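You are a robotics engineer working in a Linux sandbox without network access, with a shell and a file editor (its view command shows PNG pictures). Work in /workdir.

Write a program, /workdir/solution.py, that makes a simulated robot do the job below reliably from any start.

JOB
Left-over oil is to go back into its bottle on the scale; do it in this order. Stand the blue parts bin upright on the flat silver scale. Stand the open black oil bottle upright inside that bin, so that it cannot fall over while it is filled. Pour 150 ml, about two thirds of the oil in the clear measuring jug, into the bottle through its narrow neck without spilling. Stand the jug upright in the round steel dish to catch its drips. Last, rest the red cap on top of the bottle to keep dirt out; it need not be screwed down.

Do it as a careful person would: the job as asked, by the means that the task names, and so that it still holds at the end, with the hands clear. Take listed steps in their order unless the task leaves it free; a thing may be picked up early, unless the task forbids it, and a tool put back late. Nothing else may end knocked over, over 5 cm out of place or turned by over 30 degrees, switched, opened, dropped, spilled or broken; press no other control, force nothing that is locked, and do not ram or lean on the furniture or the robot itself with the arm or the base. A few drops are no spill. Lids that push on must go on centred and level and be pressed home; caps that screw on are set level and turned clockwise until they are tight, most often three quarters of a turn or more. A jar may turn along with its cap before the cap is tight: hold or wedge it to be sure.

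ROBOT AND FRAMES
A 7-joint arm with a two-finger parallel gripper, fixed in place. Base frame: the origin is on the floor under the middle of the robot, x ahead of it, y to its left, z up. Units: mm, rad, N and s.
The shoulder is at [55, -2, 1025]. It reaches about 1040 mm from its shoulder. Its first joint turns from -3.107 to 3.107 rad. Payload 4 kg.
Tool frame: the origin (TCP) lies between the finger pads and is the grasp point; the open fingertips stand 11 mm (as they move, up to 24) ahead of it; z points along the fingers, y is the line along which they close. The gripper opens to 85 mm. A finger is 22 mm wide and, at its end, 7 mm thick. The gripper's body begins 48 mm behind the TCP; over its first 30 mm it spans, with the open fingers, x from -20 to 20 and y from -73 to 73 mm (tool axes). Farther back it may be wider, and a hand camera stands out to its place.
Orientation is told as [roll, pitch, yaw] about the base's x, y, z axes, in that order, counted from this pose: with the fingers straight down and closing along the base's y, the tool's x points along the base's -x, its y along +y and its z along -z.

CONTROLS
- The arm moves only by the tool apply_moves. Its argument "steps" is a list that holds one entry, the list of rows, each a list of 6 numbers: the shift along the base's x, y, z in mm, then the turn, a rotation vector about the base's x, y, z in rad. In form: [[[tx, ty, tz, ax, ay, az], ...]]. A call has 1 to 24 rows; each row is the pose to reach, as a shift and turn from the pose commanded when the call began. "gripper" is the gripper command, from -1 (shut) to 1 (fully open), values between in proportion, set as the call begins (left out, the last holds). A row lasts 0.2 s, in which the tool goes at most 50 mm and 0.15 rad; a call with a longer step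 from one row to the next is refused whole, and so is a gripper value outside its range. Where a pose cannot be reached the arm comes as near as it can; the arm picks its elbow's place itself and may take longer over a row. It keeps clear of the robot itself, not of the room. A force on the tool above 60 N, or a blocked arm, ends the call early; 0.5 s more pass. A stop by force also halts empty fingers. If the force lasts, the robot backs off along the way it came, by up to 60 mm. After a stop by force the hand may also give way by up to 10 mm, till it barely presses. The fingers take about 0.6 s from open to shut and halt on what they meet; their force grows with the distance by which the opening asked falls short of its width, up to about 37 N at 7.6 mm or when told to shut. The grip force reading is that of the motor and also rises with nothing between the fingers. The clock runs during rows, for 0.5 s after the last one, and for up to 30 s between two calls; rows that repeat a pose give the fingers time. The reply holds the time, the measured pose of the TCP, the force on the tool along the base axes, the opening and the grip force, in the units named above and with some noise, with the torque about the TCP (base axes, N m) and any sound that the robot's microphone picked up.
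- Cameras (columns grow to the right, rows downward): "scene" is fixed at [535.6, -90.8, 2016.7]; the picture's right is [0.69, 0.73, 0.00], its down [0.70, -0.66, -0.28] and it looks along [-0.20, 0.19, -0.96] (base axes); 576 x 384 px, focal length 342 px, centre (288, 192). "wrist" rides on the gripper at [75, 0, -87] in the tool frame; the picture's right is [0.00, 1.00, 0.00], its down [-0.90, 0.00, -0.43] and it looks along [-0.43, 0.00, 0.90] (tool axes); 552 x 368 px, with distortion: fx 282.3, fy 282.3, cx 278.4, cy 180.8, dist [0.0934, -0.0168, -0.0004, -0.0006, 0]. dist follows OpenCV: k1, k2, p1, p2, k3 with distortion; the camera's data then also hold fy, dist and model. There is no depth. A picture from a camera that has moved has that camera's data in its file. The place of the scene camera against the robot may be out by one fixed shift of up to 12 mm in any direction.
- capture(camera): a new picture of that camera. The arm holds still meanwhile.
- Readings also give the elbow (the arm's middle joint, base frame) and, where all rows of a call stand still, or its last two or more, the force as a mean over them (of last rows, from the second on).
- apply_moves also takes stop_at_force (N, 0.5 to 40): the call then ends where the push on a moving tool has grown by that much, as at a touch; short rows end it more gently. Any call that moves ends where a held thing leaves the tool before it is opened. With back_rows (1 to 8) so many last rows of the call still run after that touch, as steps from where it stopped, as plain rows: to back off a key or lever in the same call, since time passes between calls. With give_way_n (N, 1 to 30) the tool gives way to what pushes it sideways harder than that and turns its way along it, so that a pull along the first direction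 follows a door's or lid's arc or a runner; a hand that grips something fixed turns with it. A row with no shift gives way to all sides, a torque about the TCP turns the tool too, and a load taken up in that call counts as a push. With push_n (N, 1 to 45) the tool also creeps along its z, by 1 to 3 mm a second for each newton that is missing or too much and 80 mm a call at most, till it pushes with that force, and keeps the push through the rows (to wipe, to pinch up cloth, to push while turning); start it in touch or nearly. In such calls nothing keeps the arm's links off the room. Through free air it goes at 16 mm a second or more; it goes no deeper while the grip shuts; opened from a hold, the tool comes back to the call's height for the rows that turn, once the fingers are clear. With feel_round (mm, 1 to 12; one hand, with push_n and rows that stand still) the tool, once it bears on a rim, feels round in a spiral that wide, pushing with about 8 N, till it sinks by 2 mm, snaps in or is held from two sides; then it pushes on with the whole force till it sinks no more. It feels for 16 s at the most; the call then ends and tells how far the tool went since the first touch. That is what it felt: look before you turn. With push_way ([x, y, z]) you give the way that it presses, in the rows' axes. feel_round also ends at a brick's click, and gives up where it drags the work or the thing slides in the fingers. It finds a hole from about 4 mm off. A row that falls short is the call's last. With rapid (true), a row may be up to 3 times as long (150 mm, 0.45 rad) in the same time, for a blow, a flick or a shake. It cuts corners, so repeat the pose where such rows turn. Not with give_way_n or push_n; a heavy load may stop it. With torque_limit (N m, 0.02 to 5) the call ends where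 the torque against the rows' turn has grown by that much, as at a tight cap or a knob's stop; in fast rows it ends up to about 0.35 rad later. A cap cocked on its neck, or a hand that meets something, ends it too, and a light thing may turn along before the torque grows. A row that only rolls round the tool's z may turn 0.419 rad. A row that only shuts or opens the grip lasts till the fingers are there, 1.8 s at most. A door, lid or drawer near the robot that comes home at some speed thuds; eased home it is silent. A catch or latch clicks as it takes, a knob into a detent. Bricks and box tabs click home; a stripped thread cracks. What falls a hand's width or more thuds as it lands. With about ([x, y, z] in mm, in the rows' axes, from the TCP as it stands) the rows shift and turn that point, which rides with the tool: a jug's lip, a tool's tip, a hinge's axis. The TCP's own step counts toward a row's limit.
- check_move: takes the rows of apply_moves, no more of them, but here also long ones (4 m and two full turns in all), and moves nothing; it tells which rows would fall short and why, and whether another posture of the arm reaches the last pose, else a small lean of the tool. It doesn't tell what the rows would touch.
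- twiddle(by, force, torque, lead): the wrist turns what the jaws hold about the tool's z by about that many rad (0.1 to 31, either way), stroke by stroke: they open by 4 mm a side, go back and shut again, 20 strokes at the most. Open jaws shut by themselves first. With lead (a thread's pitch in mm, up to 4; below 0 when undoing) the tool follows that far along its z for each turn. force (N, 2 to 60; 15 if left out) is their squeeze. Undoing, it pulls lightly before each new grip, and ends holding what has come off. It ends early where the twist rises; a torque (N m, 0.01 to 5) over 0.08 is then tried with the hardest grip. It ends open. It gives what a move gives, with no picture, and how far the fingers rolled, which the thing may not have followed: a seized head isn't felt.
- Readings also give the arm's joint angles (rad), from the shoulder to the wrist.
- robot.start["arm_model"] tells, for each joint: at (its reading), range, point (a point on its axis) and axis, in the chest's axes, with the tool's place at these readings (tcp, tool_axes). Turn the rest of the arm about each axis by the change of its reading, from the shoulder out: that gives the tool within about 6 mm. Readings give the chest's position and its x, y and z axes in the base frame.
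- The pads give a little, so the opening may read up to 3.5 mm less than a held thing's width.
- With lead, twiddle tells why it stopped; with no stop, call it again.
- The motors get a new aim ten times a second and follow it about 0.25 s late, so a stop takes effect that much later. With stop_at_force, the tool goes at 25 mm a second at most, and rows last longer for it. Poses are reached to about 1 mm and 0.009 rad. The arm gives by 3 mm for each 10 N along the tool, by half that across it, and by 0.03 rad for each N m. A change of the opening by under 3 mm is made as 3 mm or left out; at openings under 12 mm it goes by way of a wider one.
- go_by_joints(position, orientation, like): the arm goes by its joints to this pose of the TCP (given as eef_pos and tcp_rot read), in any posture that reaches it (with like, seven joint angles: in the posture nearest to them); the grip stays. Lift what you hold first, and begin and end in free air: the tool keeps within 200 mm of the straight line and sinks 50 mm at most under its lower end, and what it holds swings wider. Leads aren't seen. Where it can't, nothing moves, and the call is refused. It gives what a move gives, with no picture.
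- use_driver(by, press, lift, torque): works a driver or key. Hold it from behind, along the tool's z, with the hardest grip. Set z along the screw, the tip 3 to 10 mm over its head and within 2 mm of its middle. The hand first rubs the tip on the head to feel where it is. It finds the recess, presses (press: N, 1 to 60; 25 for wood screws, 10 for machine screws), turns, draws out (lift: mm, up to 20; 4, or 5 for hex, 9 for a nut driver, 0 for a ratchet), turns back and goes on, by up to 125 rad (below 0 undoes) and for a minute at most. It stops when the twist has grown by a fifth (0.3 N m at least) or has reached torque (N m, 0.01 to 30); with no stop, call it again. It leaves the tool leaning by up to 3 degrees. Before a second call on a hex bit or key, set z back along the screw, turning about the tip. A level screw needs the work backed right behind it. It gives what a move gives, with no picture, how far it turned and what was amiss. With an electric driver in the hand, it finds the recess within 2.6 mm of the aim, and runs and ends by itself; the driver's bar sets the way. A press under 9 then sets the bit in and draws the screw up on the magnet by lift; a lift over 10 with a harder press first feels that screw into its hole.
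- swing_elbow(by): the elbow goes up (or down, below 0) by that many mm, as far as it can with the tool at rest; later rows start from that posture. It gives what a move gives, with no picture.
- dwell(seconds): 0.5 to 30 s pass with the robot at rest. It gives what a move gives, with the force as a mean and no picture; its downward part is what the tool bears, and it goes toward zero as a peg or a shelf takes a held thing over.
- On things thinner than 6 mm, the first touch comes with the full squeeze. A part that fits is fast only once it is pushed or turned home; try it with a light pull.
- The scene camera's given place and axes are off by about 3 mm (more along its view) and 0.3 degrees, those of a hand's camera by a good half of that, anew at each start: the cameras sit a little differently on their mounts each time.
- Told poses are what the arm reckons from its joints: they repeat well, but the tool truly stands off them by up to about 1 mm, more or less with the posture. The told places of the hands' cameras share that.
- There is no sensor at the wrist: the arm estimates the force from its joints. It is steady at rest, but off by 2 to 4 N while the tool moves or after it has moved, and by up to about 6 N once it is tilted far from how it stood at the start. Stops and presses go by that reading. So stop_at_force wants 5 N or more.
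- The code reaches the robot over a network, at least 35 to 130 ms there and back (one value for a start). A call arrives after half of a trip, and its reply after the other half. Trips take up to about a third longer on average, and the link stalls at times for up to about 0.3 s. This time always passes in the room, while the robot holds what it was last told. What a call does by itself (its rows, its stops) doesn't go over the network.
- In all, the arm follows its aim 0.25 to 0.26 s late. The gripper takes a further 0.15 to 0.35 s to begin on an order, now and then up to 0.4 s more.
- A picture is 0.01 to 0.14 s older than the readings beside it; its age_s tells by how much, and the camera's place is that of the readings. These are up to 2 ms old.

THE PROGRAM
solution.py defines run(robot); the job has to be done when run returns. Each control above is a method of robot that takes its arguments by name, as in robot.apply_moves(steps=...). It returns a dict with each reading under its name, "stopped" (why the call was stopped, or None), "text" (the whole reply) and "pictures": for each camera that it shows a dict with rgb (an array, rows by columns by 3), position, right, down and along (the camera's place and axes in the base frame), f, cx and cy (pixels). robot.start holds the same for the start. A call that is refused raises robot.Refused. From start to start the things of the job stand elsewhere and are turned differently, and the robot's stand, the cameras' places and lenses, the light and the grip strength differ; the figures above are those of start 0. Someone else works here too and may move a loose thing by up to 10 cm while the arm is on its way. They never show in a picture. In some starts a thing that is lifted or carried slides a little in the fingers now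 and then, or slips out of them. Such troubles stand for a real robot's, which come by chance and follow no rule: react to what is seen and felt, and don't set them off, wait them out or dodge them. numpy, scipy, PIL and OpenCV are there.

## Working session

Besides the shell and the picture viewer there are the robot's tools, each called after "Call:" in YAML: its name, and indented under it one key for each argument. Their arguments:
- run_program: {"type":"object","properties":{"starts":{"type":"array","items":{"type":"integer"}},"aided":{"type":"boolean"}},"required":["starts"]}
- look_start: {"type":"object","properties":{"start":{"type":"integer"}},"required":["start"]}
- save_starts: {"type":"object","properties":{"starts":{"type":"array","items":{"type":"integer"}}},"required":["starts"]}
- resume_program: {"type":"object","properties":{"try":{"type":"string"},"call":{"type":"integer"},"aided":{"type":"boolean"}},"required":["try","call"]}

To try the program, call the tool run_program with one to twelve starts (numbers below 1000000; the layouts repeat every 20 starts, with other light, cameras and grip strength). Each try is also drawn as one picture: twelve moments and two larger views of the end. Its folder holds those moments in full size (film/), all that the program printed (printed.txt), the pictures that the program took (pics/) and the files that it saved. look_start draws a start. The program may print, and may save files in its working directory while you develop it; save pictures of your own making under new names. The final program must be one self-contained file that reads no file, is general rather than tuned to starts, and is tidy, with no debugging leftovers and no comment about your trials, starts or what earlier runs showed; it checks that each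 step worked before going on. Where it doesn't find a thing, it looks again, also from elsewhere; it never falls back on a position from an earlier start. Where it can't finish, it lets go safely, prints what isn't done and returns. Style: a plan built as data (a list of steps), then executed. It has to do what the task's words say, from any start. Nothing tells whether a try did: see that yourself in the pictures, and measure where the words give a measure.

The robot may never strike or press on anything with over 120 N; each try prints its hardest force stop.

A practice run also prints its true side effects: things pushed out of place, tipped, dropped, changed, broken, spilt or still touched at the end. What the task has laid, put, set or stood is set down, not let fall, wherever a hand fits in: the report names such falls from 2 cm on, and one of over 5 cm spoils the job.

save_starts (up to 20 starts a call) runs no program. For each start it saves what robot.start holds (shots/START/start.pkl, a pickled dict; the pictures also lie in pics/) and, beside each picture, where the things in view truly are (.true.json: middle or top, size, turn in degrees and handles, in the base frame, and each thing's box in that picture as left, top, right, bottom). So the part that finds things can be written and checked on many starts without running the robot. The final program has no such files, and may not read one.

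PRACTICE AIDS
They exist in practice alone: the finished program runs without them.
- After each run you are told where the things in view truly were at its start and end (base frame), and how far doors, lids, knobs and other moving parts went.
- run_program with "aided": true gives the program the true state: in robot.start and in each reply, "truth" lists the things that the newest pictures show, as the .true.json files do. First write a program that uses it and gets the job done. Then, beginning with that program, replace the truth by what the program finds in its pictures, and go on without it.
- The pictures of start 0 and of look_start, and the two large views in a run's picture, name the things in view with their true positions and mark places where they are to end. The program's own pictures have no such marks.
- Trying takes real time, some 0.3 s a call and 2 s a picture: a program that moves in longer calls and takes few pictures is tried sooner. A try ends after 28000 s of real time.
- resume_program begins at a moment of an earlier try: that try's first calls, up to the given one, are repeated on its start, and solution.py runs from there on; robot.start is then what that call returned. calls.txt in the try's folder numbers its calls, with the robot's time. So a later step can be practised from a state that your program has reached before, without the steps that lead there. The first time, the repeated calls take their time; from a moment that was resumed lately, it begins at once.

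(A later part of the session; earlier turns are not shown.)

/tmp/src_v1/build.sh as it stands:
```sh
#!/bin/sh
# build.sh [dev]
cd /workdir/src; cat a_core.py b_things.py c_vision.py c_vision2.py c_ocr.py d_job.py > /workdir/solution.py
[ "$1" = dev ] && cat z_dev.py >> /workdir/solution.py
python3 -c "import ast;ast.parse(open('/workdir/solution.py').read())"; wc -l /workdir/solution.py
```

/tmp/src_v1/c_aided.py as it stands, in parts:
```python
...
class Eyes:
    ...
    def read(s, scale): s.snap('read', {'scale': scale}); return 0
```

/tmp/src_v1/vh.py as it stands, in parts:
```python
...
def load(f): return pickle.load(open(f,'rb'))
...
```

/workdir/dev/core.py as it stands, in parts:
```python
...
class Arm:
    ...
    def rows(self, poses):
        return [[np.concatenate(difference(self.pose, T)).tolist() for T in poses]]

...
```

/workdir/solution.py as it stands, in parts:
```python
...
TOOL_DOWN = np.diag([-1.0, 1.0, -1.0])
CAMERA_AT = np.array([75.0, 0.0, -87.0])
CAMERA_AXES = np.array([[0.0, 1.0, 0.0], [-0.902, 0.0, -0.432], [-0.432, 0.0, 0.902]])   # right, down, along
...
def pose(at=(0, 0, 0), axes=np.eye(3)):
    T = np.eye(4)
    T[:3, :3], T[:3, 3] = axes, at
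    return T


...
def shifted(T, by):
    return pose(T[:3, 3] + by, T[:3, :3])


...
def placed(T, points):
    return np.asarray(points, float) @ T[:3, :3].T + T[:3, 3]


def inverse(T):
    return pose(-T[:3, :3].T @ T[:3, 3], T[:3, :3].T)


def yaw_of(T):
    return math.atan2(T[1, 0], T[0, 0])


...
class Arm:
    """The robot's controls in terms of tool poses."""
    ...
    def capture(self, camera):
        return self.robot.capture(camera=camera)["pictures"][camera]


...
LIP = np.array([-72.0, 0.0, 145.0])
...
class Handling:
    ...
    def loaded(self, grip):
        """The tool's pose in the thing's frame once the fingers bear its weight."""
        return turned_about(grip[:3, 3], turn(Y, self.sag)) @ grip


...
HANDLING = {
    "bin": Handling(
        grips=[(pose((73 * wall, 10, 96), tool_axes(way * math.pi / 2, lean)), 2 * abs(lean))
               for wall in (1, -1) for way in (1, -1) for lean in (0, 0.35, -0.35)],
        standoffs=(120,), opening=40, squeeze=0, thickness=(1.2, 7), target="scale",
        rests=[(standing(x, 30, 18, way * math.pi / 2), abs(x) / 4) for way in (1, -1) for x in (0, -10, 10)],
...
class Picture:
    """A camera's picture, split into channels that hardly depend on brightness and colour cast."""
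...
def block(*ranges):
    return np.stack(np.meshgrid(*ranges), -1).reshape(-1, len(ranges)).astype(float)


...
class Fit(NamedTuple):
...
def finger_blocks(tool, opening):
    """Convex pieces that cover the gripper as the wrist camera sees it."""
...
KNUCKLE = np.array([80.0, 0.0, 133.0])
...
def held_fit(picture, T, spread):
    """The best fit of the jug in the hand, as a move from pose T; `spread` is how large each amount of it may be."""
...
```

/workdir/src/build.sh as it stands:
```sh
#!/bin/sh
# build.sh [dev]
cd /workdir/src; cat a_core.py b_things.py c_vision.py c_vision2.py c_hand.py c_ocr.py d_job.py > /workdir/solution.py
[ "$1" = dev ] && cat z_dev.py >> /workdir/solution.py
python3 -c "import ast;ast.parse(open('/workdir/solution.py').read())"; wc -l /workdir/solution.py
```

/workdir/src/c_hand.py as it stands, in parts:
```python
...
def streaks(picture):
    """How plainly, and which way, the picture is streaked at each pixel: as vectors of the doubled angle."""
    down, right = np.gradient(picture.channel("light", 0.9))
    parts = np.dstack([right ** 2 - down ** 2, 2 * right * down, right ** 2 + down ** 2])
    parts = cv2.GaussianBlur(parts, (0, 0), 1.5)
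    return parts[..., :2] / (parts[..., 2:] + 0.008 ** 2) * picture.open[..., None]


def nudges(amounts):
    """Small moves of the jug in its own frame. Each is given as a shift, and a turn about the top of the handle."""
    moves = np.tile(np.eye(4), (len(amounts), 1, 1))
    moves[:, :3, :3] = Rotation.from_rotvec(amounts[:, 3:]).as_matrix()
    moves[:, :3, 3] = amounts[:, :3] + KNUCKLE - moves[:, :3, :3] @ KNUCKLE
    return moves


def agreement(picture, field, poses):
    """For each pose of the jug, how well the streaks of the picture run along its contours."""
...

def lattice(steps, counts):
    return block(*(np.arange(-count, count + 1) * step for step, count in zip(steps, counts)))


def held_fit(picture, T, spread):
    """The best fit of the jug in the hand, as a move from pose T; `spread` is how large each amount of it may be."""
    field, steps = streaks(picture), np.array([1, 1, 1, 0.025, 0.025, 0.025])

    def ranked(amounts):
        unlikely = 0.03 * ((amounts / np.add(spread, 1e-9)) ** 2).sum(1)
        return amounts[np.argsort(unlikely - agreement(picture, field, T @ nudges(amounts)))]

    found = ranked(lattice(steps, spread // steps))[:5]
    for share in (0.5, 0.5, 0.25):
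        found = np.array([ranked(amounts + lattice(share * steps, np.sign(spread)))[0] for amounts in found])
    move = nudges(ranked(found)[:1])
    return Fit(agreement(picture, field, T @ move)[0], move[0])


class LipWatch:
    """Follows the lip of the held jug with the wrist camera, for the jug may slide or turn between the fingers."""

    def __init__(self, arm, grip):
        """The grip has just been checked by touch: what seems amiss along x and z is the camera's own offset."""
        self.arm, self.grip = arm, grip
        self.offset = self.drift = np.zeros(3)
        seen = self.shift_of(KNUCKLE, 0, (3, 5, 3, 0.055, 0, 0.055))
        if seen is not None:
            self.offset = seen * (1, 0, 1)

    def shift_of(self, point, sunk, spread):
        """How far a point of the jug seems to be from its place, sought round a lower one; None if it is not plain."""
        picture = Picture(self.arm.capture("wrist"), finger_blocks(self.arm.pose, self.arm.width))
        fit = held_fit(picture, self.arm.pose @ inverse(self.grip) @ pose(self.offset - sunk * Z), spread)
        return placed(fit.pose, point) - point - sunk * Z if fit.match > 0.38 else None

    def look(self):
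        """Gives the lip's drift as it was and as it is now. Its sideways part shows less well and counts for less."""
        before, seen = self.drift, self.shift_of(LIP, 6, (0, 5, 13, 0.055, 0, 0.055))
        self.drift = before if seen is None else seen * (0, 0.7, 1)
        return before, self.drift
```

Call:
resume_program:
  try: "044_start63866"
  call: 283
  aided: true

```text
start 63866: the program ran to its end; ended at 582 s after 13 calls; force stops 0; side effects: none; picture: runs/047_start63866/film.png
truly, at the start (base frame, mm): parts bin middle [212.0, 453.0, 922.0], turned -45.0 degrees; kitchen scale pan top [380.0, 324.0, 878.0], turned -45.0 degrees; motor oil bottle middle [467.0, 141.0, 971.0], turned -45.0 degrees; tub top [212.0, 453.0, 864.0], turned -45.0 degrees; measuring jug middle [633.0, 46.0, 932.0], turned -45.0 degrees; dish top [757.0, -106.0, 874.0], turned -45.0 degrees; lid middle [587.0, 233.0, 871.0], turned -45.0 degrees; kitchen scale tare button middle [346.0, 211.0, 879.0], slid to -0.0 (shut 0.0, open 2.0); kitchen scale middle [368.0, 311.0, 869.0], turned -45.0 degrees
truly, at the end (base frame, mm): parts bin middle [382.0, 339.0, 940.0], turned -135.0 degrees; motor oil bottle middle [381.0, 338.0, 993.0], turned -45.0 degrees; measuring jug middle [628.0, 16.0, 932.0], turned -50.0 degrees; dish top [757.0, -106.0, 874.0], turned -45.0 degrees; lid middle [587.0, 233.0, 871.0], turned -45.0 degrees; steel parts dish middle [757.0, -106.0, 881.0], turned -45.0 degrees; pump seal plate middle [864.0, 165.0, 894.0], turned -60.0 degrees; flange nut middle [811.0, 251.0, 863.0], turned -45.0 degrees; chrome cap nut middle [824.0, 247.0, 868.0], turned -35.0 degrees; long brass screw middle [805.0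, 259.0, 863.0], turned -121.0 degrees; kitchen scale tare button middle [346.0, 211.0, 879.0], slid to -0.0 (shut 0.0, open 2.0); front puller jaw middle [962.0, 194.0, 873.0], turned to -0.3 degrees (shut -6.0, open 28.0); puller spindle middle [970.0, 222.0, 886.0], slid to 0.0 (shut -60.0, open 2.0)
truly, parts that move: kitchen scale tare button slides from 0 (shut) to 2 (open) mm: -0 at the start, -0 to -0 on the way, -0 at the end; front puller jaw turns from -6 (shut) to 28 (open) degrees: -0.3 at the start, -0.3 to -0.3 on the way, -0.3 at the end; upper puller jaw turns from -6 (shut) to 28 (open) degrees: 21 at the start, 21 to 21 on the way, 21 at the end; puller spindle slides from -60 (shut) to 2 (open) mm: 0 at the start, 0 to 0 on the way, 0 at the end; puller screw turns from -14400 (shut) to 480 (open) degrees: -0 at the start, -0 to -0 on the way, -0 at the end; rear puller jaw turns from -6 (shut) to 28 (open) degrees: -0 at the start, -0 to -0 on the way, -0 at the end
touched wrist [628.0, 41.0, 940.0] -48.0 10 [857.0, 1023.0] [[683.0, -17.0, 948.0]] in tool [-28.1 -79.6  18.1] [-19.3  -0.   11.1]
touched tcp [683.5 -17.8 970.2] z [ 60.5  62.7 -49.1] y [ 70.4 -70.9  -3.9] 9.6
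open wrist [619.0, 42.0, 934.0] -42.0 2 [859.0, 1010.0] [[679.0, -12.0, 944.0]] in tool [-36.2 -85.5  16.7] [-22.5  -5.4  14. ]
open tcp [682.8 -17.4 970.2] z [ 60.3  62.9 -49.1] y [ 70.5 -70.8  -4.1] 25.9
back0 wrist [620.0, 36.0, 935.0] -45.0 2 [859.0, 1011.0] [[677.0, -20.0, 945.0]] in tool [-36.7 -81.1  26. ] [-24.8  -1.7  20.4]
back0 tcp [675.1 -26.  976.5] z [ 60.4  62.8 -49.1] y [ 70.4 -70.9  -3.9] 25.9
back1 wrist [622.0, 29.0, 935.0] -47.0 2 [858.0, 1012.0] [[676.0, -29.0, 946.0]] in tool [-38.4 -74.5  37.2] [-27.3   4.2  28. ]
back1 tcp [666.3 -34.8 983.7] z [ 60.4  62.8 -49.1] y [ 70.4 -70.9  -3.9] 25.9
back2 wrist [625.0, 26.0, 935.0] -48.0 3 [858.0, 1012.0] [[679.0, -33.0, 946.0]] in tool [-37.9 -71.   51.2] [-27.2   8.4  41.4]
back2 tcp [658.2 -44.3 990.3] z [ 60.4  62.8 -49.1] y [ 70.4 -70.9  -4. ] 25.9
back3 wrist [624.0, 21.0, 937.0] -51.0 4 [857.0, 1017.0] [[674.0, -41.0, 950.0]] in tool [-38.  -67.5  60.4] [-28.1  11.2  45.3]
back3 tcp [649.2 -52.5 997.1] z [ 60.4  62.8 -49.1] y [ 70.4 -70.9  -3.9] 25.9
back4 wrist [628.0, 16.0, 932.0] -50.0 0 [860.0, 1005.0] [[679.0, -46.0, 940.0]] in tool [-43.4 -61.4  76.3] [-37.4  18.2  64.2]
back4 tcp [ 641.3  -61.4 1004.8] z [ 60.4  62.8 -49.1] y [ 70.4 -70.9  -3.9] 25.9
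```

```bash
cd /workdir/src; ./build.sh; cat x22.py; ls ../runs/*/p*_held.pkl | cut -d/ -f3 | uniq -c | awk '{printf "%s:%s ", $2, $1}'; ls ../shots | tr '\n' ' '; cat ../runs/044_start147302/pics/000_wrist.json
```

```text
1635 /workdir/solution.py
exec(open('/workdir/src/vh.py').read()); exec(open('/workdir/src/c_hand.py').read().replace('0.03 * ((amounts',sys.argv[2]+' * ((amounts'))
np.set_printoptions(suppress=True,linewidth=200,precision=1)
def jt(d): return ([t for t in d['truth'] if t['name']=='measuring jug'] or [None])[0]
num=lambda f:int(f.split('/p')[-1].split('_')[0])
def pic(d): return Picture(d['pic'],finger_blocks(d['pose'],d['width']))
mode=sys.argv[1]; rows=[]
for r in sorted(glob.glob('/workdir/runs/03[345]_*')):
    fs=sorted(glob.glob(r+'/p*_held.pkl'),key=num); last=None
    for k,f in enumerate(fs):
        d=load(f); t=jt(d)
        if t is None: continue
        C=d['pose']@inverse(d['grip']); e=placed(inverse(C),t['centre'])-[14,0,72.5]; h=placed(inverse(C),t['handles'][0])-[94.6,0,80]
        if last is None or not np.allclose(last,d['grip']):
            fit=held_fit(pic(d),C@pose(e*Z),(3,5,3,.055,0,.055)); bias=(placed(fit.pose,KNUCKLE)-KNUCKLE)*(mode=='A',0,1); last=d['grip']; continue
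        if k%2 or C[2,2]>.7: continue
        fit=held_fit(pic(d),C@pose(bias-6*Z),(0,5,13,.055,0,.055) if mode=='A' else (2.5,5,13,.055,0,.055)); L=placed(fit.pose,LIP)-LIP-6*Z
        rows.append([fit.match,L[1],L[2],e[1]+(e[1]-h[1])*86/80,e[2]])
R=np.array(rows); print(sys.argv[1:],len(R),'match min',R[:,0].min().round(2),'z err',(R[:,2]-R[:,4]).mean().round(1),(R[:,2]-R[:,4]).std().round(1),abs(R[:,2]-R[:,4]).max().round(1),' lateral',[(k,np.sqrt(np.mean((k*R[:,1]-R[:,3])**2)).round(1).item(),abs(k*R[:,1]-R[:,3]).max().round(1).item()) for k in (0,.3,.5,.7,1)])
033_start109:23 033_start117:23 033_start143:23 033_start205:22 033_start206:22 033_start73211:22 034_start200:23 034_start201:23 034_start203:23 034_start207:22 034_start208:22 035_start109:19 035_start117:19 035_start143:19 035_start205:19 035_start206:19 035_start73211:19 0 1 10 11 12 13 14 147302 15 16 17 18 19 2 3 4 5 6 63866 7 8 9 {"position": [296.2, -43.9, 1216.2], "right": [0.0009, 1.0, 0.0019], "down": [0.9043, -0.0015, 0.427], "along": [0.427, 0.0014, -0.9043], "f": 282.3, "cx": 278.4, "cy": 180.8, "fy": 282.3, "dist": [0.0934, -0.0168, -0.0004, -0.0006, 0], "model": "radial", "age_s": 0.11}
```

```bash
cd /workdir/src; ls ../runs/044_start147302/pics | grep png | sed -n 22,75p | cut -c1-5 | tr '\n' ' '; echo; grep capture ../runs/044_start147302/calls.txt | sed -n 21,74p | awk '{printf "%s@%s ", $1, $2}'
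```

```text
105_w 110_w 112_s 115_w 120_w 124_w 129_w 133_w 138_w 144_w 146_w 161_w 172_w 175_w 177_w 179_w 181_w 183_w 186_w 188_w 190_w 192_w 202_w 215_s 219_w 224_w 228_w 232_w 237_w 241_w 247_w 249_w 263_w 273_w 276_w 278_w 280_w 283_w 285_w 287_w 289_w 291_w 293_w 295_w 297_w 308_w 320_w 326_w 330_s 334_s 343_w 344_s 348_w 352_w 
89@178.6 91@180.6 94@185.0 98@194.8 102@200.7 106@210.3 110@215.0 114@228.0 119@240.4 121@246.7 134@281.4 143@299.8 146@307.1 148@309.0 150@311.0 152@312.8 154@314.6 156@316.3 158@318.1 160@319.9 162@321.8 171@344.9 183@370.2 187@378.0 191@390.2 195@398.0 199@406.7 203@411.3 207@423.2 212@442.9 214@447.6 227@482.3 236@499.8 239@507.7 241@509.7 243@511.7 245@513.7 247@515.7 249@517.5 251@519.4 253@521.2 255@523.1 257@524.9 259@526.7 269@552.8 280@578.3 286@592.4 290@598.9 294@608.0 303@627.3 304@631.5 308@637.7 312@650.8 316@657.9 
```

```bash
cd /workdir/src; ./build.sh; cat >> ../solution.py <<'E'

np.set_printoptions(suppress=True, linewidth=200, precision=1)
def run(robot):
    arm = Arm(robot); grips = [HANDLING['jug'].loaded(g) for g, _ in HANDLING['jug'].grips]
    def show(label):
        r = robot.capture(camera='wrist')
        g = max(grips, key=lambda g: (arm.pose @ inverse(g))[2, 2]); C = arm.pose @ inverse(g)
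        for t in r.get('truth') or []:
            if 'jug' in t['name']: print(label, t, 'centre', placed(inverse(C), t['centre']) - [14, 0, 72.5], 'handle', placed(inverse(C), t['handles'][0]) - [94.6, 0, 80], 'believed', C[:3, 3], C[:3, 2] * 100, math.degrees(yaw_of(C)), arm.width, g[:3, 2])
    show('here')
E
```

```text
1635 /workdir/solution.py
```

Call:
resume_program:
  try: "044_start147302"
  call: 143
  aided: true

```text
start 147302: the program ran to its end; ended at 299 s after 1 calls; force stops 0; side effects: jug is still touched; picture: runs/048_start147302/film.png
truly, at the start (base frame, mm): parts bin middle [177.0, 417.0, 922.0], turned -45.0 degrees; kitchen scale pan top [345.0, 288.0, 878.0], turned -45.0 degrees; motor oil bottle middle [431.0, 106.0, 971.0], turned -45.0 degrees; tub top [177.0, 417.0, 864.0], turned -45.0 degrees; measuring jug middle [597.0, 11.0, 932.0], turned -45.0 degrees; dish top [721.0, -141.0, 874.0], turned -45.0 degrees; lid middle [552.0, 198.0, 871.0], turned -45.0 degrees; kitchen scale tare button middle [310.0, 176.0, 879.0], slid to -0.0 (shut 0.0, open 2.0); kitchen scale middle [332.0, 276.0, 869.0], turned -45.0 degrees; steel parts dish middle [721.0, -141.0, 881.0], turned -45.0 degrees
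truly, at the end (base frame, mm): parts bin middle [353.0, 296.0, 940.0], turned -135.0 degrees; motor oil bottle middle [355.0, 295.0, 993.0], turned -46.0 degrees; measuring jug middle [342.0, 306.0, 1223.0], turned -4.0 degrees; dish top [721.0, -141.0, 874.0], turned -45.0 degrees; kitchen scale middle [332.0, 276.0, 869.0], turned -45.0 degrees; shaft seal box lid middle [661.0, 520.0, 992.0], turned to -0.0 degrees (shut 0.0, open 150.0); worn shaft seal middle [552.0, 529.0, 912.0], turned -45.0 degrees; shaft seal box middle [664.0, 521.0, 967.0], turned -54.0 degrees; bearing box lid middle [708.0, 464.0, 957.0], turned to -0.0 degrees (shut 0.0, open 150.0); pump impeller middle [552.0, 529.0, 904.0], turned -45.0 degrees; plastic wrapper middle [718.0, 464.0, 957.0], its own corners [[674.0, 478.0, 957.0], [728.0, 420.0, 952.0], [762.0, 451.0, 952.0], [708.0, 509.0, 957.0]], 100% lying open; repair kit box lid middle [686.0, 489.0, 940.0], turned to -0.0 degrees (shut 0.0, open 150.0); bearing box middle [710.0, 466.0, 949.0], turned -47.0 degrees
truly, parts that move: kitchen scale tare button slides from 0 (shut) to 2 (open) mm: -0 at the start, -0 to -0 on the way, -0 at the end; shaft seal box lid turns from 0 (shut) to 150 (open) degrees: -0 at the start, -0 to -0 on the way, -0 at the end; bearing box lid turns from 0 (shut) to 150 (open) degrees: -0 at the start, -0 to -0 on the way, -0 at the end; repair kit box lid turns from 0 (shut) to 150 (open) degrees: -0 at the start, -0 to -0 on the way, -0 at the end; upper puller jaw turns from -6 (shut) to 28 (open) degrees: 21 at the start, 21 to 21 on the way, 21 at the end; front puller jaw turns from -6 (shut) to 28 (open) degrees: -0.3 at the start, -0.3 to -0.3 on the way, -0.3 at the end; puller spindle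 slides from -60 (shut) to 2 (open) mm: 0 at the start, 0 to 0 on the way, 0 at the end; puller screw turns from -14400 (shut) to 480 (open) degrees: -0 at the start, -0 to -0 on the way, -0 at the end
here {'name': 'measuring jug', 'centre': [342.0, 306.0, 1223.0], 'size': [173.0, 120.0, 145.0], 'yaw': -4.0, 'tilt': 7, 'foot_top_z': [1142.0, 1303.0], 'handles': [[422.0, 301.0, 1231.0]]} centre [  0.3   9.4 -16.6] handle [ -0.3   4.4 -16.3] believed [ 327.9  296.6 1167. ] [ -0.3  -0.  100. ] -0.001687697301091229 9.9 [-0.   0.9 -0.5]
```

```bash
cd /workdir/src; ./build.sh; export OMP_NUM_THREADS=1; python3 - <<'E'
import sys,pickle,glob; sys.path.insert(0,'/workdir')
from solution import *
np.set_printoptions(suppress=True, linewidth=200, precision=1)
cam = lambda d: pose(d['position'], Rotation.from_matrix(np.array([d['right'], d['down'], d['along']]).T).as_matrix())
for f in sorted(glob.glob('/workdir/shots/*/start.pkl'))[:12]:
    st=pickle.load(open(f,'rb')); t=pose(st['eef_pos'], Rotation.from_euler('xyz', st['tcp_rot']).as_matrix() @ TOOL_DOWN)
    m=inverse(t)@cam(st['pictures']['wrist']); print(f.split('/')[3], m[:3,3], np.degrees(Rotation.from_matrix(m[:3,:3]@CAMERA_AXES).as_rotvec()), st['pictures']['wrist']['f'])
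E
grep -h pouring ../runs/03[3-5]*/log.txt | awk '{$1=$1};1' | tr '\n' ';'; cat vh.py | head -12
```

```text
1635 /workdir/solution.py
0 [ 75.4  -0.  -87. ] [-0.   0.1 -0.1] 282.3
1 [ 75.4   0.1 -86.8] [0.  0.2 0.1] 282.3
10 [ 75.2  -0.1 -86.9] [-0.1  0.1 -0.1] 282.3
11 [ 75.2   0.2 -87.3] [-0.1  0.1  0.1] 282.3
12 [ 74.9   0.1 -86.6] [0. 0. 0.] 282.3
13 [ 75.   -0.2 -86.9] [-0.   0.2  0. ] 282.3
14 [ 75.   -0.3 -87. ] [-0.   0.2 -0.2] 282.3
147302 [ 75.    0.1 -87. ] [0.  0.1 0. ] 282.3
15 [ 74.9   0.1 -86.9] [0.  0.1 0. ] 282.3
16 [ 75.2   0.  -86.7] [-0.   0.   0.1] 282.3
17 [ 74.9  -0.1 -86.8] [-0.   0.1  0.1] 282.3
18 [ 75.1  -0.2 -86.9] [ 0.1  0.2 -0.1] 282.3
pouring [-0. -1. 1.] 69;pouring [-1. -3. -5.] 77;pouring [-1. -7. -1.] 69;pouring [-0. -2. -3.] 77;pouring [-1. -4. 1.] 69;pouring [-0. -0. 0.] 77;pouring [-1. -2. -3.] 69;pouring [-1. -2. -7.] 76;pouring [-1. -2. -0.] 69;pouring [-1. -4. -6.] 77;pouring [-1. -0. -0.] 69;pouring [-1. -3. -8.] 77;pouring [-1. 1. -0.] 69;pouring [ 0. 0. -0.] 78;pouring [-0. 1. 0.] 69;pouring [-1. 1. 0.] 77;pouring [-1. -0. 0.] 69;pouring [-1. 0. 0.] 77;pouring [-1. -0. 0.] 69;pouring [-1. -1. 1.] 77;pouring [-1. 2. 0.] 69;pouring [-0. 2. -0.] 76;pouring m 0.64 err [3. 2.] true [3. 1.] lag [4. 2.];pouring m 0.63 err [3. 2.] true [3. 1.] lag [3. 1.];pouring m 0.5 err [11. 2.] true [8. 3.] lag [12. 2.];pouring m 0.46 err [3. 1.] true [7. 6.] lag [6. 7.];pouring m 0.49 err [4. 2.] true [7. 6.] lag [3. 2.];pouring m 0.48 err [4. 2.] true [7. 1.] lag [4. 2.];pouring m 0.41 err [8. 2.] true [2. 1.] lag [9. 2.];pouring m 0.43 err [3. 2.] true [5. 4.] lag [2. 2.];pouring m 0.5 err [4. 1.] true [2. 1.] lag [5. 1.];pouring m 0.5 err [3. 1.] true [6. 4.] lag [3. 5.];pouring m 0.49 err [3. 1.] true [3. 3.] lag [3. 2.];pouring m 0.51 err [3.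 2.] true [3. 1.] lag [2. 2.];# vision harness
import sys, glob, pickle, json, time
exec(''.join(open('/workdir/src/'+f).read() for f in ('a_core.py','b_things.py','c_aided.py')))
exec(open('/workdir/src/c_vision.py').read())
try: exec(open('/workdir/src/c_vision2.py').read())
except FileNotFoundError: pass
exec(open('/workdir/src/c_ocr.py').read())
log=lambda *a:None
def load(f): return pickle.load(open(f,'rb'))
def tile(ims,cols):
    h=max(i.shape[0] for i in ims); w=max(i.shape[1] for i in ims); rows=(len(ims)+cols-1)//cols
    M=np.zeros((rows*h,cols*w,3),np.uint8)
```

```bash
cd /workdir/src; cat > x34.py <<'E'
"""Collects the LipWatch picture series of unaided runs into /tmp/lips.pkl."""
import sys, glob, json, pickle
sys.path.insert(0, '/workdir')
from solution import *
from PIL import Image
cam = lambda d: pose(d['position'], Rotation.from_matrix(np.array([d['right'], d['down'], d['along']]).T).as_matrix())
mount = pose(CAMERA_AT, Rotation.from_matrix(CAMERA_AXES.T).as_matrix())
grips = [HANDLING['jug'].loaded(g) for g, _ in HANDLING['jug'].grips]
out = []
for r in sorted(sum((glob.glob(f'/workdir/runs/{p}_start*') for p in sys.argv[1:]), [])):
    fs = sorted(glob.glob(r + '/pics/*_wrist.json'), key=lambda f: int(f.split('/')[-1].split('_')[0]))
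    Ts = [cam(json.load(open(f))) @ inverse(mount) for f in fs]
    for i in range(1, len(fs) - 1):
        g = max(grips, key=lambda g: (Ts[i] @ inverse(g))[2, 2]); J = Ts[i] @ inverse(g)
        if J[2, 2] < 0.9995 or not 1145 < J[2, 3] < 1195: continue
        g = pose(Z * (J[2, 3] - 1150)) @ g; series = [i]
        for k in range(i + 1, len(fs)):
            K = Ts[k] @ inverse(g)
            if not (K[2, 2] < 0.65 and abs(K[2, 1]) < 0.02 and abs(placed(K, LIP)[2] - 1119) < 35): break
            series.append(k)
        if len(series) > 2: out.append(dict(run=r.split('/')[-1], grip=g, slid=J[2, 3] - 1150, files=[fs[k] for k in series], poses=[Ts[k] for k in series]))
pickle.dump(out, open('/tmp/lips.pkl', 'wb')); print(len(out), sum(len(s['files']) for s in out))
print(' '.join(f"{s['run'][:3]}_{s['run'][9:]}:{s['slid']:.0f}/{len(s['files'])}" for s in out))
E
python3 x34.py 036 037 041 042 043 044
```

```text
67 634
041_159084:14/10 041_159084:6/9 041_264786:-0/10 041_264786:-0/9 041_330462:0/10 041_330462:-1/9 041_48221:-0/10 041_48221:2/9 041_517368:-1/10 041_517368:-1/9 041_612340:3/10 041_612340:4/9 041_702645:-1/10 041_702645:-0/9 041_83449:0/10 041_83449:1/9 041_871903:-0/10 041_871903:-1/9 041_945127:3/10 041_945127:7/9 042_118757:2/10 042_118757:1/9 042_215873:5/10 042_215873:11/9 042_349035:0/10 042_349035:0/9 042_428190:-0/10 042_428190:0/9 042_452979:3/10 042_452979:4/9 042_587614:1/10 042_587614:0/9 042_661296:0/10 042_661296:0/9 042_76531:1/10 042_76531:14/9 042_76531:1/6 042_794318:8/10 042_794318:19/8 042_903452:3/10 042_903452:6/8 043_159084:-2/10 043_159084:1/9 043_330462:1/10 043_330462:0/9 043_76531:15/10 043_76531:5/9 043_903452:17/10 043_903452:4/9 044_147302:17/10 044_147302:2/12 044_270543:7/10 044_270543:7/9 044_459648:0/10 044_459648:-0/9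 044_536720:7/10 044_536720:-1/9 044_628389:0/10 044_628389:0/9 044_63866:2/10 044_63866:20/9 044_714907:-1/10 044_714907:-0/9 044_805284:5/10 044_805284:8/9 044_981461:9/10 044_981461:-0/9
```

```bash
cd /workdir/src; cat > x35.py <<'E'
"""Wide search on the LipWatch series: x35.py part parts"""
import sys, json, pickle, time
sys.path.insert(0, '/workdir')
from solution import *
import solution; _ag = solution.agreement
solution.agreement = lambda p, f, poses: np.concatenate([_ag(p, f, part) for part in np.array_split(poses, len(poses) // 2000 + 1)])
from PIL import Image
def picture(f, T):
    d = json.load(open(f)); d['rgb'] = np.array(Image.open(f[:-4] + 'png').convert('RGB')); return Picture(d, finger_blocks(T, 10))
S = pickle.load(open('/tmp/lips.pkl', 'rb')); res = {}
for i in range(int(sys.argv[1]), len(S), int(sys.argv[2])):
    s = S[i]; rows = []; base = None
    for k, (f, T) in enumerate(zip(s['files'], s['poses'])):
        P = picture(f, T); J = T @ inverse(s['grip'])
        if base is None:
            fit = held_fit(P, J, (3, 10, 4, .16, 0, .11)); kn = placed(fit.pose, KNUCKLE) - KNUCKLE; base = pose(kn * (1, 0, 1)); F = fit.pose
        else:
            fit = held_fit(P, J @ base @ pose(-5 * Z), (0, 12, 12, .16, 0, .11)); F = pose(-5 * Z) @ fit.pose
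        rows.append([fit.match, *(placed(F, LIP) - LIP), *(placed(F, KNUCKLE) - KNUCKLE), *np.degrees(Rotation.from_matrix(F[:3, :3]).as_rotvec())])
    res[i] = np.array(rows)
pickle.dump(res, open(f'/tmp/wide{sys.argv[1]}.pkl', 'wb'))
E
export OMP_NUM_THREADS=1; time (python3 x35.py 0 2 & python3 x35.py 1 2; wait)
```

```text
real	4m59.588s
user	9m39.689s
sys	0m3.692s
```

```bash
cd /workdir/src; python3 - <<'E'
import pickle, numpy as np
S=pickle.load(open('/tmp/lips.pkl','rb')); R={**pickle.load(open('/tmp/wide0.pkl','rb')),**pickle.load(open('/tmp/wide1.pkl','rb'))}
for i,s in enumerate(S):
    r=R[i]; side=np.sign(s['grip'][1,2])
    print(f"{i:2d} {s['run'][9:]:>6} s{s['slid']:3.0f} m{r[0,0]*100:.0f}/{r[1:,0].min()*100:.0f} kx{r[0,4]:3.0f} ky{side*r[0,5]:3.0f} kz{r[0,6]:3.0f} rx{side*r[0,7]:3.0f} rz{side*r[0,9]:3.0f} y", ' '.join(f'{v:.0f}' for v in side*r[:,2]), '| z', ' '.join(f'{v:.0f}' for v in r[[1,len(r)//2,-1],3]))
E
```

```text
 0 159084 s 14 m62/51 kx -1 ky -1 kz  1 rx -0 rz  1 y -4 -5 -6 -6 -5 -3 -6 -6 -6 -5 | z 1 2 2
 1 159084 s  6 m65/59 kx -1 ky  1 kz  1 rx  1 rz  3 y -6 -8 -9 -8 -8 -7 -6 -7 -6 | z 1 1 1
 2 264786 s -0 m61/51 kx -0 ky  2 kz  1 rx -1 rz  0 y 1 -2 1 1 -9 0 -1 -0 -0 0 | z 0 -0 -0
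 3 264786 s -0 m63/49 kx -0 ky  2 kz  1 rx -1 rz  1 y 0 -1 -3 -8 -9 -4 -9 -9 -7 | z 0 0 -0
 4 330462 s  0 m59/53 kx -0 ky  5 kz -1 rx  0 rz  1 y 1 -4 -0 -4 0 0 0 -4 -6 -1 | z -0 -1 -1
 5 330462 s -1 m58/56 kx  0 ky  4 kz -0 rx  0 rz  2 y -2 -2 -1 -5 -2 0 -2 -2 -2 | z -0 -1 -1
 6  48221 s -0 m62/46 kx -0 ky  2 kz -0 rx -2 rz  3 y -4 -1 0 -0 -5 -3 -2 -1 -2 -3 | z -0 -2 -1
 7  48221 s  2 m60/53 kx  0 ky  1 kz -1 rx  1 rz  3 y -8 -11 -8 -9 -9 -7 -9 -9 -9 | z -1 -0 1
 8 517368 s -1 m59/49 kx  0 ky  4 kz -1 rx -4 rz  1 y 1 1 4 2 4 2 1 2 2 2 | z 1 0 0
 9 517368 s -1 m58/50 kx  0 ky  3 kz  0 rx -2 rz  2 y -2 2 2 2 2 1 -3 10 -3 | z -1 -0 -1
10 612340 s  3 m59/58 kx -1 ky  3 kz -1 rx  0 rz  3 y -6 -7 -7 -6 -5 -5 -7 -6 -6 -7 | z -0 -1 0
11 612340 s  4 m59/56 kx -2 ky  4 kz -0 rx -1 rz  3 y -3 -4 -5 -6 -5 -10 -6 -6 -4 | z 0 -1 -1
12 702645 s -1 m64/51 kx -2 ky  2 kz  2 rx -4 rz  1 y 1 -1 -3 -0 -1 -2 -1 -2 -2 -2 | z 1 1 0
13 702645 s -0 m57/55 kx -2 ky  1 kz  3 rx -1 rz  0 y -0 -7 0 -7 -6 -2 -2 -1 -2 | z -0 0 0
14  83449 s  0 m60/60 kx -0 ky  3 kz -2 rx  1 rz  0 y 3 -2 -3 2 2 1 -2 -2 -1 -1 | z -0 -2 0
15  83449 s  1 m60/61 kx  0 ky  3 kz -2 rx  2 rz  1 y -1 -3 -4 -1 -4 -1 -1 -1 -1 | z -1 1 1
16 871903 s -0 m60/64 kx -2 ky  3 kz  0 rx  1 rz  1 y -1 -3 -1 -0 -3 -2 -2 -4 -4 -4 | z -0 0 0
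17 871903 s -1 m60/62 kx -2 ky  2 kz  0 rx  1 rz  2 y -3 -3 -4 -3 -3 -3 -3 -2 -4 | z 1 0 -0
18 945127 s  3 m54/55 kx -1 ky  0 kz  0 rx  2 rz  1 y -2 -5 -5 -5 -4 -5 -7 -5 -6 -7 | z -0 -0 -1
19 945127 s  7 m55/47 kx -1 ky -1 kz  0 rx  0 rz  3 y -8 -9 -8 -7 -13 -14 -12 -13 -13 | z -6 -7 -6
20 118757 s  2 m62/42 kx -1 ky  3 kz  1 rx -0 rz  2 y -2 0 4 1 -4 1 2 3 2 1 | z -1 -2 -2
21 118757 s  1 m60/49 kx  1 ky  2 kz  2 rx  1 rz  1 y -0 -4 -4 -3 -10 -5 -5 -6 -5 | z -1 -0 -2
22 215873 s  5 m58/56 kx  0 ky -2 kz -2 rx  2 rz  2 y -8 -7 -7 -7 -6 -6 -7 -6 -6 -9 | z -0 -2 -1
23 215873 s 11 m61/50 kx  0 ky -3 kz -2 rx  6 rz  2 y -10 -6 -7 -8 -7 -6 -7 -5 -7 | z -3 -2 -3
24 349035 s  0 m55/45 kx -2 ky  5 kz -1 rx -1 rz  0 y 5 2 5 5 5 4 7 4 2 2 | z -0 0 -1
25 349035 s  0 m60/46 kx -2 ky  5 kz -0 rx -1 rz  1 y 4 4 3 3 -5 -2 3 3 3 | z 0 -1 -2
26 428190 s -0 m63/49 kx -2 ky  5 kz -2 rx -4 rz  1 y 4 0 4 -0 0 1 2 2 2 3 | z 1 1 0
27 428190 s  0 m64/51 kx -2 ky  4 kz -1 rx -1 rz  1 y 3 0 2 2 -4 2 -0 -0 -0 | z -0 1 0
28 452979 s  3 m61/45 kx  0 ky -1 kz -2 rx -2 rz  3 y -8 -11 -8 -6 -7 -8 -6 -6 -6 -6 | z 2 1 1
29 452979 s  4 m56/53 kx -2 ky -1 kz -1 rx -1 rz  4 y -12 -8 -6 -3 -7 -7 -10 -8 -8 | z -2 -4 -5
30 587614 s  1 m62/50 kx  1 ky  4 kz -2 rx -1 rz  1 y 1 4 5 0 6 5 5 4 -0 1 | z -1 -2 -2
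31 587614 s  0 m61/51 kx  2 ky  3 kz -2 rx -5 rz  0 y 4 3 4 4 4 -1 10 -2 -1 | z -3 -3 -1
32 661296 s  0 m52/48 kx -1 ky  5 kz -2 rx -2 rz  1 y 4 1 3 -3 1 3 4 3 3 1 | z 0 -1 0
33 661296 s  0 m51/52 kx -0 ky  5 kz -2 rx -2 rz  1 y 2 2 -6 -2 2 1 3 2 2 | z -1 0 0
34  76531 s  1 m59/46 kx -1 ky -2 kz  2 rx -1 rz  1 y -5 -8 -7 -8 -4 -9 -8 -9 -10 -10 | z -3 -3 -3
35  76531 s 14 m58/45 kx -2 ky -2 kz -0 rx  4 rz  3 y -9 -9 -6 -6 -6 -8 -4 -7 -8 | z 1 0 1
36  76531 s  1 m62/50 kx -0 ky  1 kz  2 rx -1 rz  0 y 1 -7 -1 -3 -4 -3 | z 0 0 0
37 794318 s  8 m58/55 kx -4 ky  0 kz  0 rx -1 rz  5 y -13 -9 -11 -10 -8 -8 -10 -8 -9 -8 | z -0 -2 -2
38 794318 s 19 m55/46 kx -3 ky -2 kz -0 rx  1 rz  2 y -7 -6 -6 -7 -7 -9 -10 -10 | z -0 -0 1
39 903452 s  3 m57/51 kx  0 ky -8 kz -1 rx  2 rz -2 y -4 -6 -4 -6 -8 -5 -3 -6 -5 -7 | z -0 0 0
40 903452 s  6 m57/49 kx  0 ky -8 kz -1 rx  1 rz -1 y -5 -4 -6 -8 -10 -11 -11 -10 | z -1 1 1
41 159084 s -2 m60/61 kx -1 ky  4 kz  0 rx  1 rz  0 y 3 1 2 2 1 2 1 -0 -0 -0 | z 0 -0 0
42 159084 s  1 m61/60 kx -2 ky  0 kz  0 rx  2 rz -1 y 3 3 -1 3 1 5 3 3 3 | z 1 1 0
43 330462 s  1 m57/57 kx  0 ky  4 kz -1 rx -1 rz  2 y -2 -4 -3 -3 -2 -3 -2 -5 -4 -4 | z 0 -0 -0
44 330462 s  0 m56/57 kx  0 ky  4 kz -1 rx -1 rz  3 y -3 -3 -4 -8 -5 -6 -4 -6 -6 | z 0 0 -1
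45  76531 s 15 m58/47 kx -2 ky -3 kz  0 rx  4 rz  3 y -10 -7 -8 -7 -8 -8 -9 -5 -9 -8 | z 2 1 1
46  76531 s  5 m54/52 kx  0 ky -0 kz  0 rx -1 rz  2 y -6 -9 -8 -6 -5 -11 -13 -13 -11 | z -3 -4 -2
47 903452 s 17 m59/49 kx  0 ky -2 kz -2 rx  3 rz  3 y -9 -9 -9 -8 -9 -9 -7 -9 -11 -9 | z 1 1 1
48 903452 s  4 m59/58 kx  1 ky  0 kz  0 rx  0 rz  3 y -6 -8 -8 -7 -6 -7 -9 -9 -9 | z 0 -1 -1
49 147302 s 17 m64/59 kx -2 ky 11 kz  1 rx -6 rz -4 y 22 20 18 16 25 24 19 21 21 21 | z -1 -2 -6
50 147302 s  2 m61/59 kx -1 ky  2 kz  0 rx -1 rz  2 y -3 -6 -5 -6 -6 -6 -6 -7 -10 -6 -5 -6 | z -1 -2 -4
51 270543 s  7 m60/52 kx -2 ky -6 kz  0 rx  0 rz  1 y -8 -9 -8 -8 -8 -8 -8 -8 -8 -8 | z 1 1 1
52 270543 s  7 m61/52 kx -2 ky -6 kz  0 rx  0 rz  1 y -8 -7 -7 -12 -13 -7 -6 -10 -6 | z 2 2 2
53 459648 s  0 m64/51 kx  0 ky  2 kz  2 rx -0 rz  0 y 2 -2 -1 -2 -7 -3 -5 -1 -2 -0 | z 0 -1 -1
54 459648 s -0 m62/49 kx -0 ky  1 kz  2 rx  2 rz  1 y -1 -4 -1 -2 -10 -2 -9 -9 -9 | z -1 1 0
55 536720 s  7 m58/55 kx -1 ky  1 kz -1 rx  1 rz  3 y -6 -7 -7 -7 -8 -5 -4 -8 -6 -8 | z -1 -1 -0
56 536720 s -1 m55/53 kx -0 ky  3 kz -0 rx -0 rz  0 y 3 -3 -3 -2 -2 -5 -9 -8 -4 | z -5 -4 -3
57 628389 s  0 m60/62 kx  0 ky  4 kz  2 rx  1 rz  1 y -0 -1 -2 -3 -1 -2 -5 -2 -5 -5 | z 0 -0 0
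58 628389 s  0 m62/63 kx  0 ky  4 kz  2 rx  1 rz  2 y -1 -3 -6 -3 -2 -2 -1 -2 -1 | z -0 0 -0
59  63866 s  2 m60/49 kx -0 ky  0 kz  2 rx  0 rz  0 y -1 -1 -1 -2 -3 -3 -3 -1 -1 -1 | z 0 0 -2
60  63866 s 20 m57/44 kx -2 ky -3 kz  2 rx -3 rz -1 y -0 4 6 3 -0 7 4 4 6 | z 1 0 0
61 714907 s -1 m52/45 kx -1 ky  2 kz  5 rx -1 rz  0 y 2 0 3 -2 -1 -2 -1 -6 -6 -6 | z -0 0 0
62 714907 s -0 m58/53 kx -2 ky  1 kz  5 rx -1 rz  0 y 1 -2 -3 -1 -2 -3 -7 -8 -8 | z 0 -0 0
63 805284 s  5 m58/50 kx -2 ky -4 kz  2 rx  4 rz  2 y -10 -10 -9 -8 -8 -8 -7 -9 -8 -8 | z -0 -0 -0
64 805284 s  8 m57/52 kx -2 ky -3 kz  0 rx  1 rz  3 y -10 -9 -10 -12 -10 -11 -9 -10 -9 | z 2 2 1
65 981461 s  9 m56/50 kx -0 ky  0 kz -2 rx  2 rz  2 y -6 -7 -6 -7 -6 -7 -6 -7 -9 -8 | z -4 -5 -4
66 981461 s -0 m54/52 kx  1 ky  4 kz -2 rx -3 rz  0 y 3 -5 -2 -3 -1 -2 -4 -3 -5 | z -2 -3 -2
```

```bash
cd /workdir/src; cp c_hand.py c_hand_v3.txt; cp d_job.py d_job_v3.txt; cp b_things.py b_things_v3.txt; python3 - <<'E'
s=open('c_hand.py').read()
i=s.index('def lattice(')
s=s[:i]+'''def lattice(steps, counts):
    return block(*(np.arange(-count, count + 1) * step for step, count in zip(steps, counts)))


def held_fit(picture, T, spread):
    """The best fit of the jug in the hand, as a move from pose T; `spread` is how large each amount of it may be."""
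    field, steps = streaks(picture), np.array([1, 1, 1, 0.05, 0.05, 0.05])

    def ranked(amounts):
        unlikely = 0.03 * ((amounts / np.add(spread, 1e-9)) ** 2).sum(1)
        parts = np.array_split(amounts, len(amounts) // 1000 + 1)
        matches = np.concatenate([agreement(picture, field, T @ nudges(part)) for part in parts])
        return amounts[np.argsort(unlikely - matches)]

    found = ranked(lattice(steps, spread // steps))[:8]
    for share in (0.5, 0.5, 0.25, 0.25):
        found = np.array([ranked(amounts + lattice(share * steps, np.sign(spread)))[0] for amounts in found])
    move = nudges(ranked(found)[:1])
    return Fit(agreement(picture, field, T @ move)[0], move[0])


class LipWatch:
    """Follows the lip of the held jug with the wrist camera, for the jug may slide or turn between the fingers."""

    def __init__(self, arm, grip):
        """The grip has just been checked by touch: what seems amiss along x and z is the camera's own offset."""
        self.arm, self.grip = arm, grip
        self.first = self.seen(pose(), (3, 14, 4, 0.16, 0, 0.11), pose())
        self.offset = (placed(self.first, KNUCKLE) - KNUCKLE) * (1, 0, 1)
        self.last = self.first

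    def seen(self, about, spread, otherwise):
        """How the jug seems to have moved in the fingers, sought round a given move."""
        picture = Picture(self.arm.capture("wrist"), finger_blocks(self.arm.pose, self.arm.width))
        fit = held_fit(picture, self.arm.pose @ inverse(self.grip) @ about, spread)
        return about @ fit.pose if fit.match > 0.38 else otherwise

    @property
    def drift(self):
        """How far the lip is from its place. The sideways part shows less well and counts for less."""
        return (placed(self.last, LIP) - LIP - self.offset) * (0, 0.8, 1)

    def look(self):
        """Gives the lip's drift as it was and as it is now."""
        before, self.last = self.drift, self.seen(shifted(self.first, -6 * Z), (0, 8, 13, 0.1, 0, 0.06), self.last)
        return before, self.drift
'''
open('c_hand.py','w').write(s)
E
./build.sh; cat > x36.py <<'E'
"""Runs LipWatch on the series: x36.py part parts"""
import sys, json, pickle, time
sys.path.insert(0, '/workdir')
from solution import *
import solution
from PIL import Image
_hf = solution.held_fit; M = []
def hf(*a): t = time.process_time(); r = _hf(*a); M.append((r.match, time.process_time() - t)); return r
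solution.held_fit = hf
class A:
    width = 10
    def capture(s, _):
        d = json.load(open(s.f)); d['rgb'] = np.array(Image.open(s.f[:-4] + 'png').convert('RGB')); return d
S = pickle.load(open('/tmp/lips.pkl', 'rb')); res = {}
for i in range(int(sys.argv[1]), len(S), int(sys.argv[2])):
    s = S[i]; rows = []; a = A(); w = None
    for a.f, a.pose in zip(s['files'], s['poses']):
        if w is None: w = LipWatch(a, s['grip'])
        else: w.look()
        rows.append([*M[-1], *(placed(w.last, LIP) - LIP - w.offset)[1:], *w.drift[1:], *(placed(w.last, KNUCKLE) - KNUCKLE)])
    res[i] = np.array(rows)
pickle.dump(res, open(f'/tmp/new{sys.argv[1]}.pkl', 'wb'))
E
cat > x37.py <<'E'
import pickle, numpy as np, sys
L=lambda n:{**pickle.load(open(f'/tmp/{n}0.pkl','rb')),**pickle.load(open(f'/tmp/{n}1.pkl','rb'))}
S=pickle.load(open('/tmp/lips.pkl','rb')); W,N=L('wide'),L('new')
dm=np.concatenate([N[i][:,0]-W[i][:,0] for i in N]); print('match diff',dm.mean().round(3),np.percentile(dm,[0,1,5]).round(2),'min',min(N[i][:,0].min() for i in N).round(2),'time',np.mean([N[i][0,1] for i in N]).round(2),np.mean([N[i][1:,1].mean() for i in N]).round(2))
print('jitter',[np.concatenate([R[i][1:,2]-np.median(R[i][1:,2]) for i in R]).std().round(2) for R in (W,N)], 'z', [np.concatenate([np.diff(R[i][1:,3]) for i in R]).std().round(2) for R in (W,N)])
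if len(sys.argv)>1:
  for i,s in enumerate(S):
    side=np.sign(s['grip'][1,2]); r=N[i]
    if np.abs(r[:,2]).max()>9 or (N[i][:,0]-W[i][:,0]).min()<-.07: print(i,s['run'][9:],' '.join(f'{v:.0f}' for v in side*r[:,2]),'|',' '.join(f'{v*100:.0f}' for v in r[:,0]-W[i][:,0]))
E
export OMP_NUM_THREADS=1; time (python3 x36.py 0 2 & python3 x36.py 1 2; wait); python3 x37.py v
```

```text
1640 /workdir/solution.py
match diff -0.003 [-0.08 -0.03 -0.02] min 0.43 time 0.94 0.14
jitter [np.float64(1.93), np.float64(1.63)] z [np.float64(0.94), np.float64(0.88)]
7 48221 -7 -11 -7 -9 -9 -8 -8 -12 -11 | -0 0 1 -0 1 1 -0 1 2
19 945127 -9 -12 -9 -8 -13 -13 -12 -12 -14 | 0 -1 1 0 -0 -0 -1 -1 -0
23 215873 -10 -11 -7 -8 -9 -7 -8 -7 -7 | 0 -1 -0 -0 -1 -1 -0 -0 0
28 452979 -9 -12 -8 -7 -8 -8 -7 -8 -7 -7 | -0 0 -0 -0 -0 -0 -0 -0 -0 1
29 452979 -12 -9 -6 -4 -7 -11 -10 -10 -9 | 0 -1 -0 0 -0 -1 -1 -0 -1
31 587614 2 4 -0 4 4 1 5 0 1 | -1 -8 -6 -3 -5 -3 -1 -5 -3
34 76531 -5 -9 -7 -6 -4 -10 -9 -8 -10 -9 | -0 -1 -0 -0 -0 0 -0 -1 -0 0
35 76531 -11 -10 -7 -7 -8 -8 -10 -8 -9 | -0 2 1 1 2 0 3 0 0
37 794318 -12 -10 -10 -9 -11 -13 -10 -8 -8 -9 | 0 -0 -1 -6 1 -1 -1 -1 -1 -1
38 794318 -10 -7 -7 -8 -7 -8 -11 -10 | 1 0 -0 -0 -0 -0 0 -1
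40 903452 -5 -4 -6 -6 -10 -11 -9 -9 | 0 -0 -0 -0 -1 0 -0 0
45 76531 -9 -7 -9 -8 -10 -8 -13 -8 -9 -9 | -1 0 0 -0 0 -0 1 2 -0 -0
46 76531 -7 -8 -8 -6 -6 -11 -13 -14 -13 | 0 -2 -2 -3 -3 -2 -2 0 -2
47 903452 -10 -11 -9 -8 -11 -10 -8 -11 -11 -11 | -0 0 -0 -0 1 0 0 0 -0 0
48 903452 -3 -6 -6 -8 -7 -8 -14 -6 -6 | -1 -2 -0 -2 -1 -3 -0 -1 -2
49 147302 25 26 25 26 27 26 21 23 23 23 | 3 0 0 -1 -1 -1 0 -1 0 0
50 147302 -3 -4 -5 -7 -6 -6 -5 -7 -10 -5 -5 -5 | 0 -1 -0 0 -0 -0 -0 0 -0 -1 -1 -0
51 270543 -8 -9 -8 -9 -7 -8 -7 -7 -7 -7 | -0 -0 0 -0 0 0 -0 0 0 1
52 270543 -8 -7 -8 -11 -13 -8 -7 -8 -7 | -0 -0 -0 -0 -0 -2 -1 -2 -0
63 805284 -10 -10 -9 -8 -10 -8 -7 -9 -9 -9 | 0 0 -0 -0 -0 -0 0 -0 -0 -0
64 805284 -9 -11 -11 -13 -12 -12 -10 -10 -10 | 1 -1 -1 -0 0 -0 -1 -2 -2
65 981461 -6 -7 -6 -7 -5 -7 -9 -7 -8 -7 | -0 -0 0 0 -0 -1 1 1 -1 -1
real	1m17.491s
user	2m14.036s
sys	0m18.134s
```

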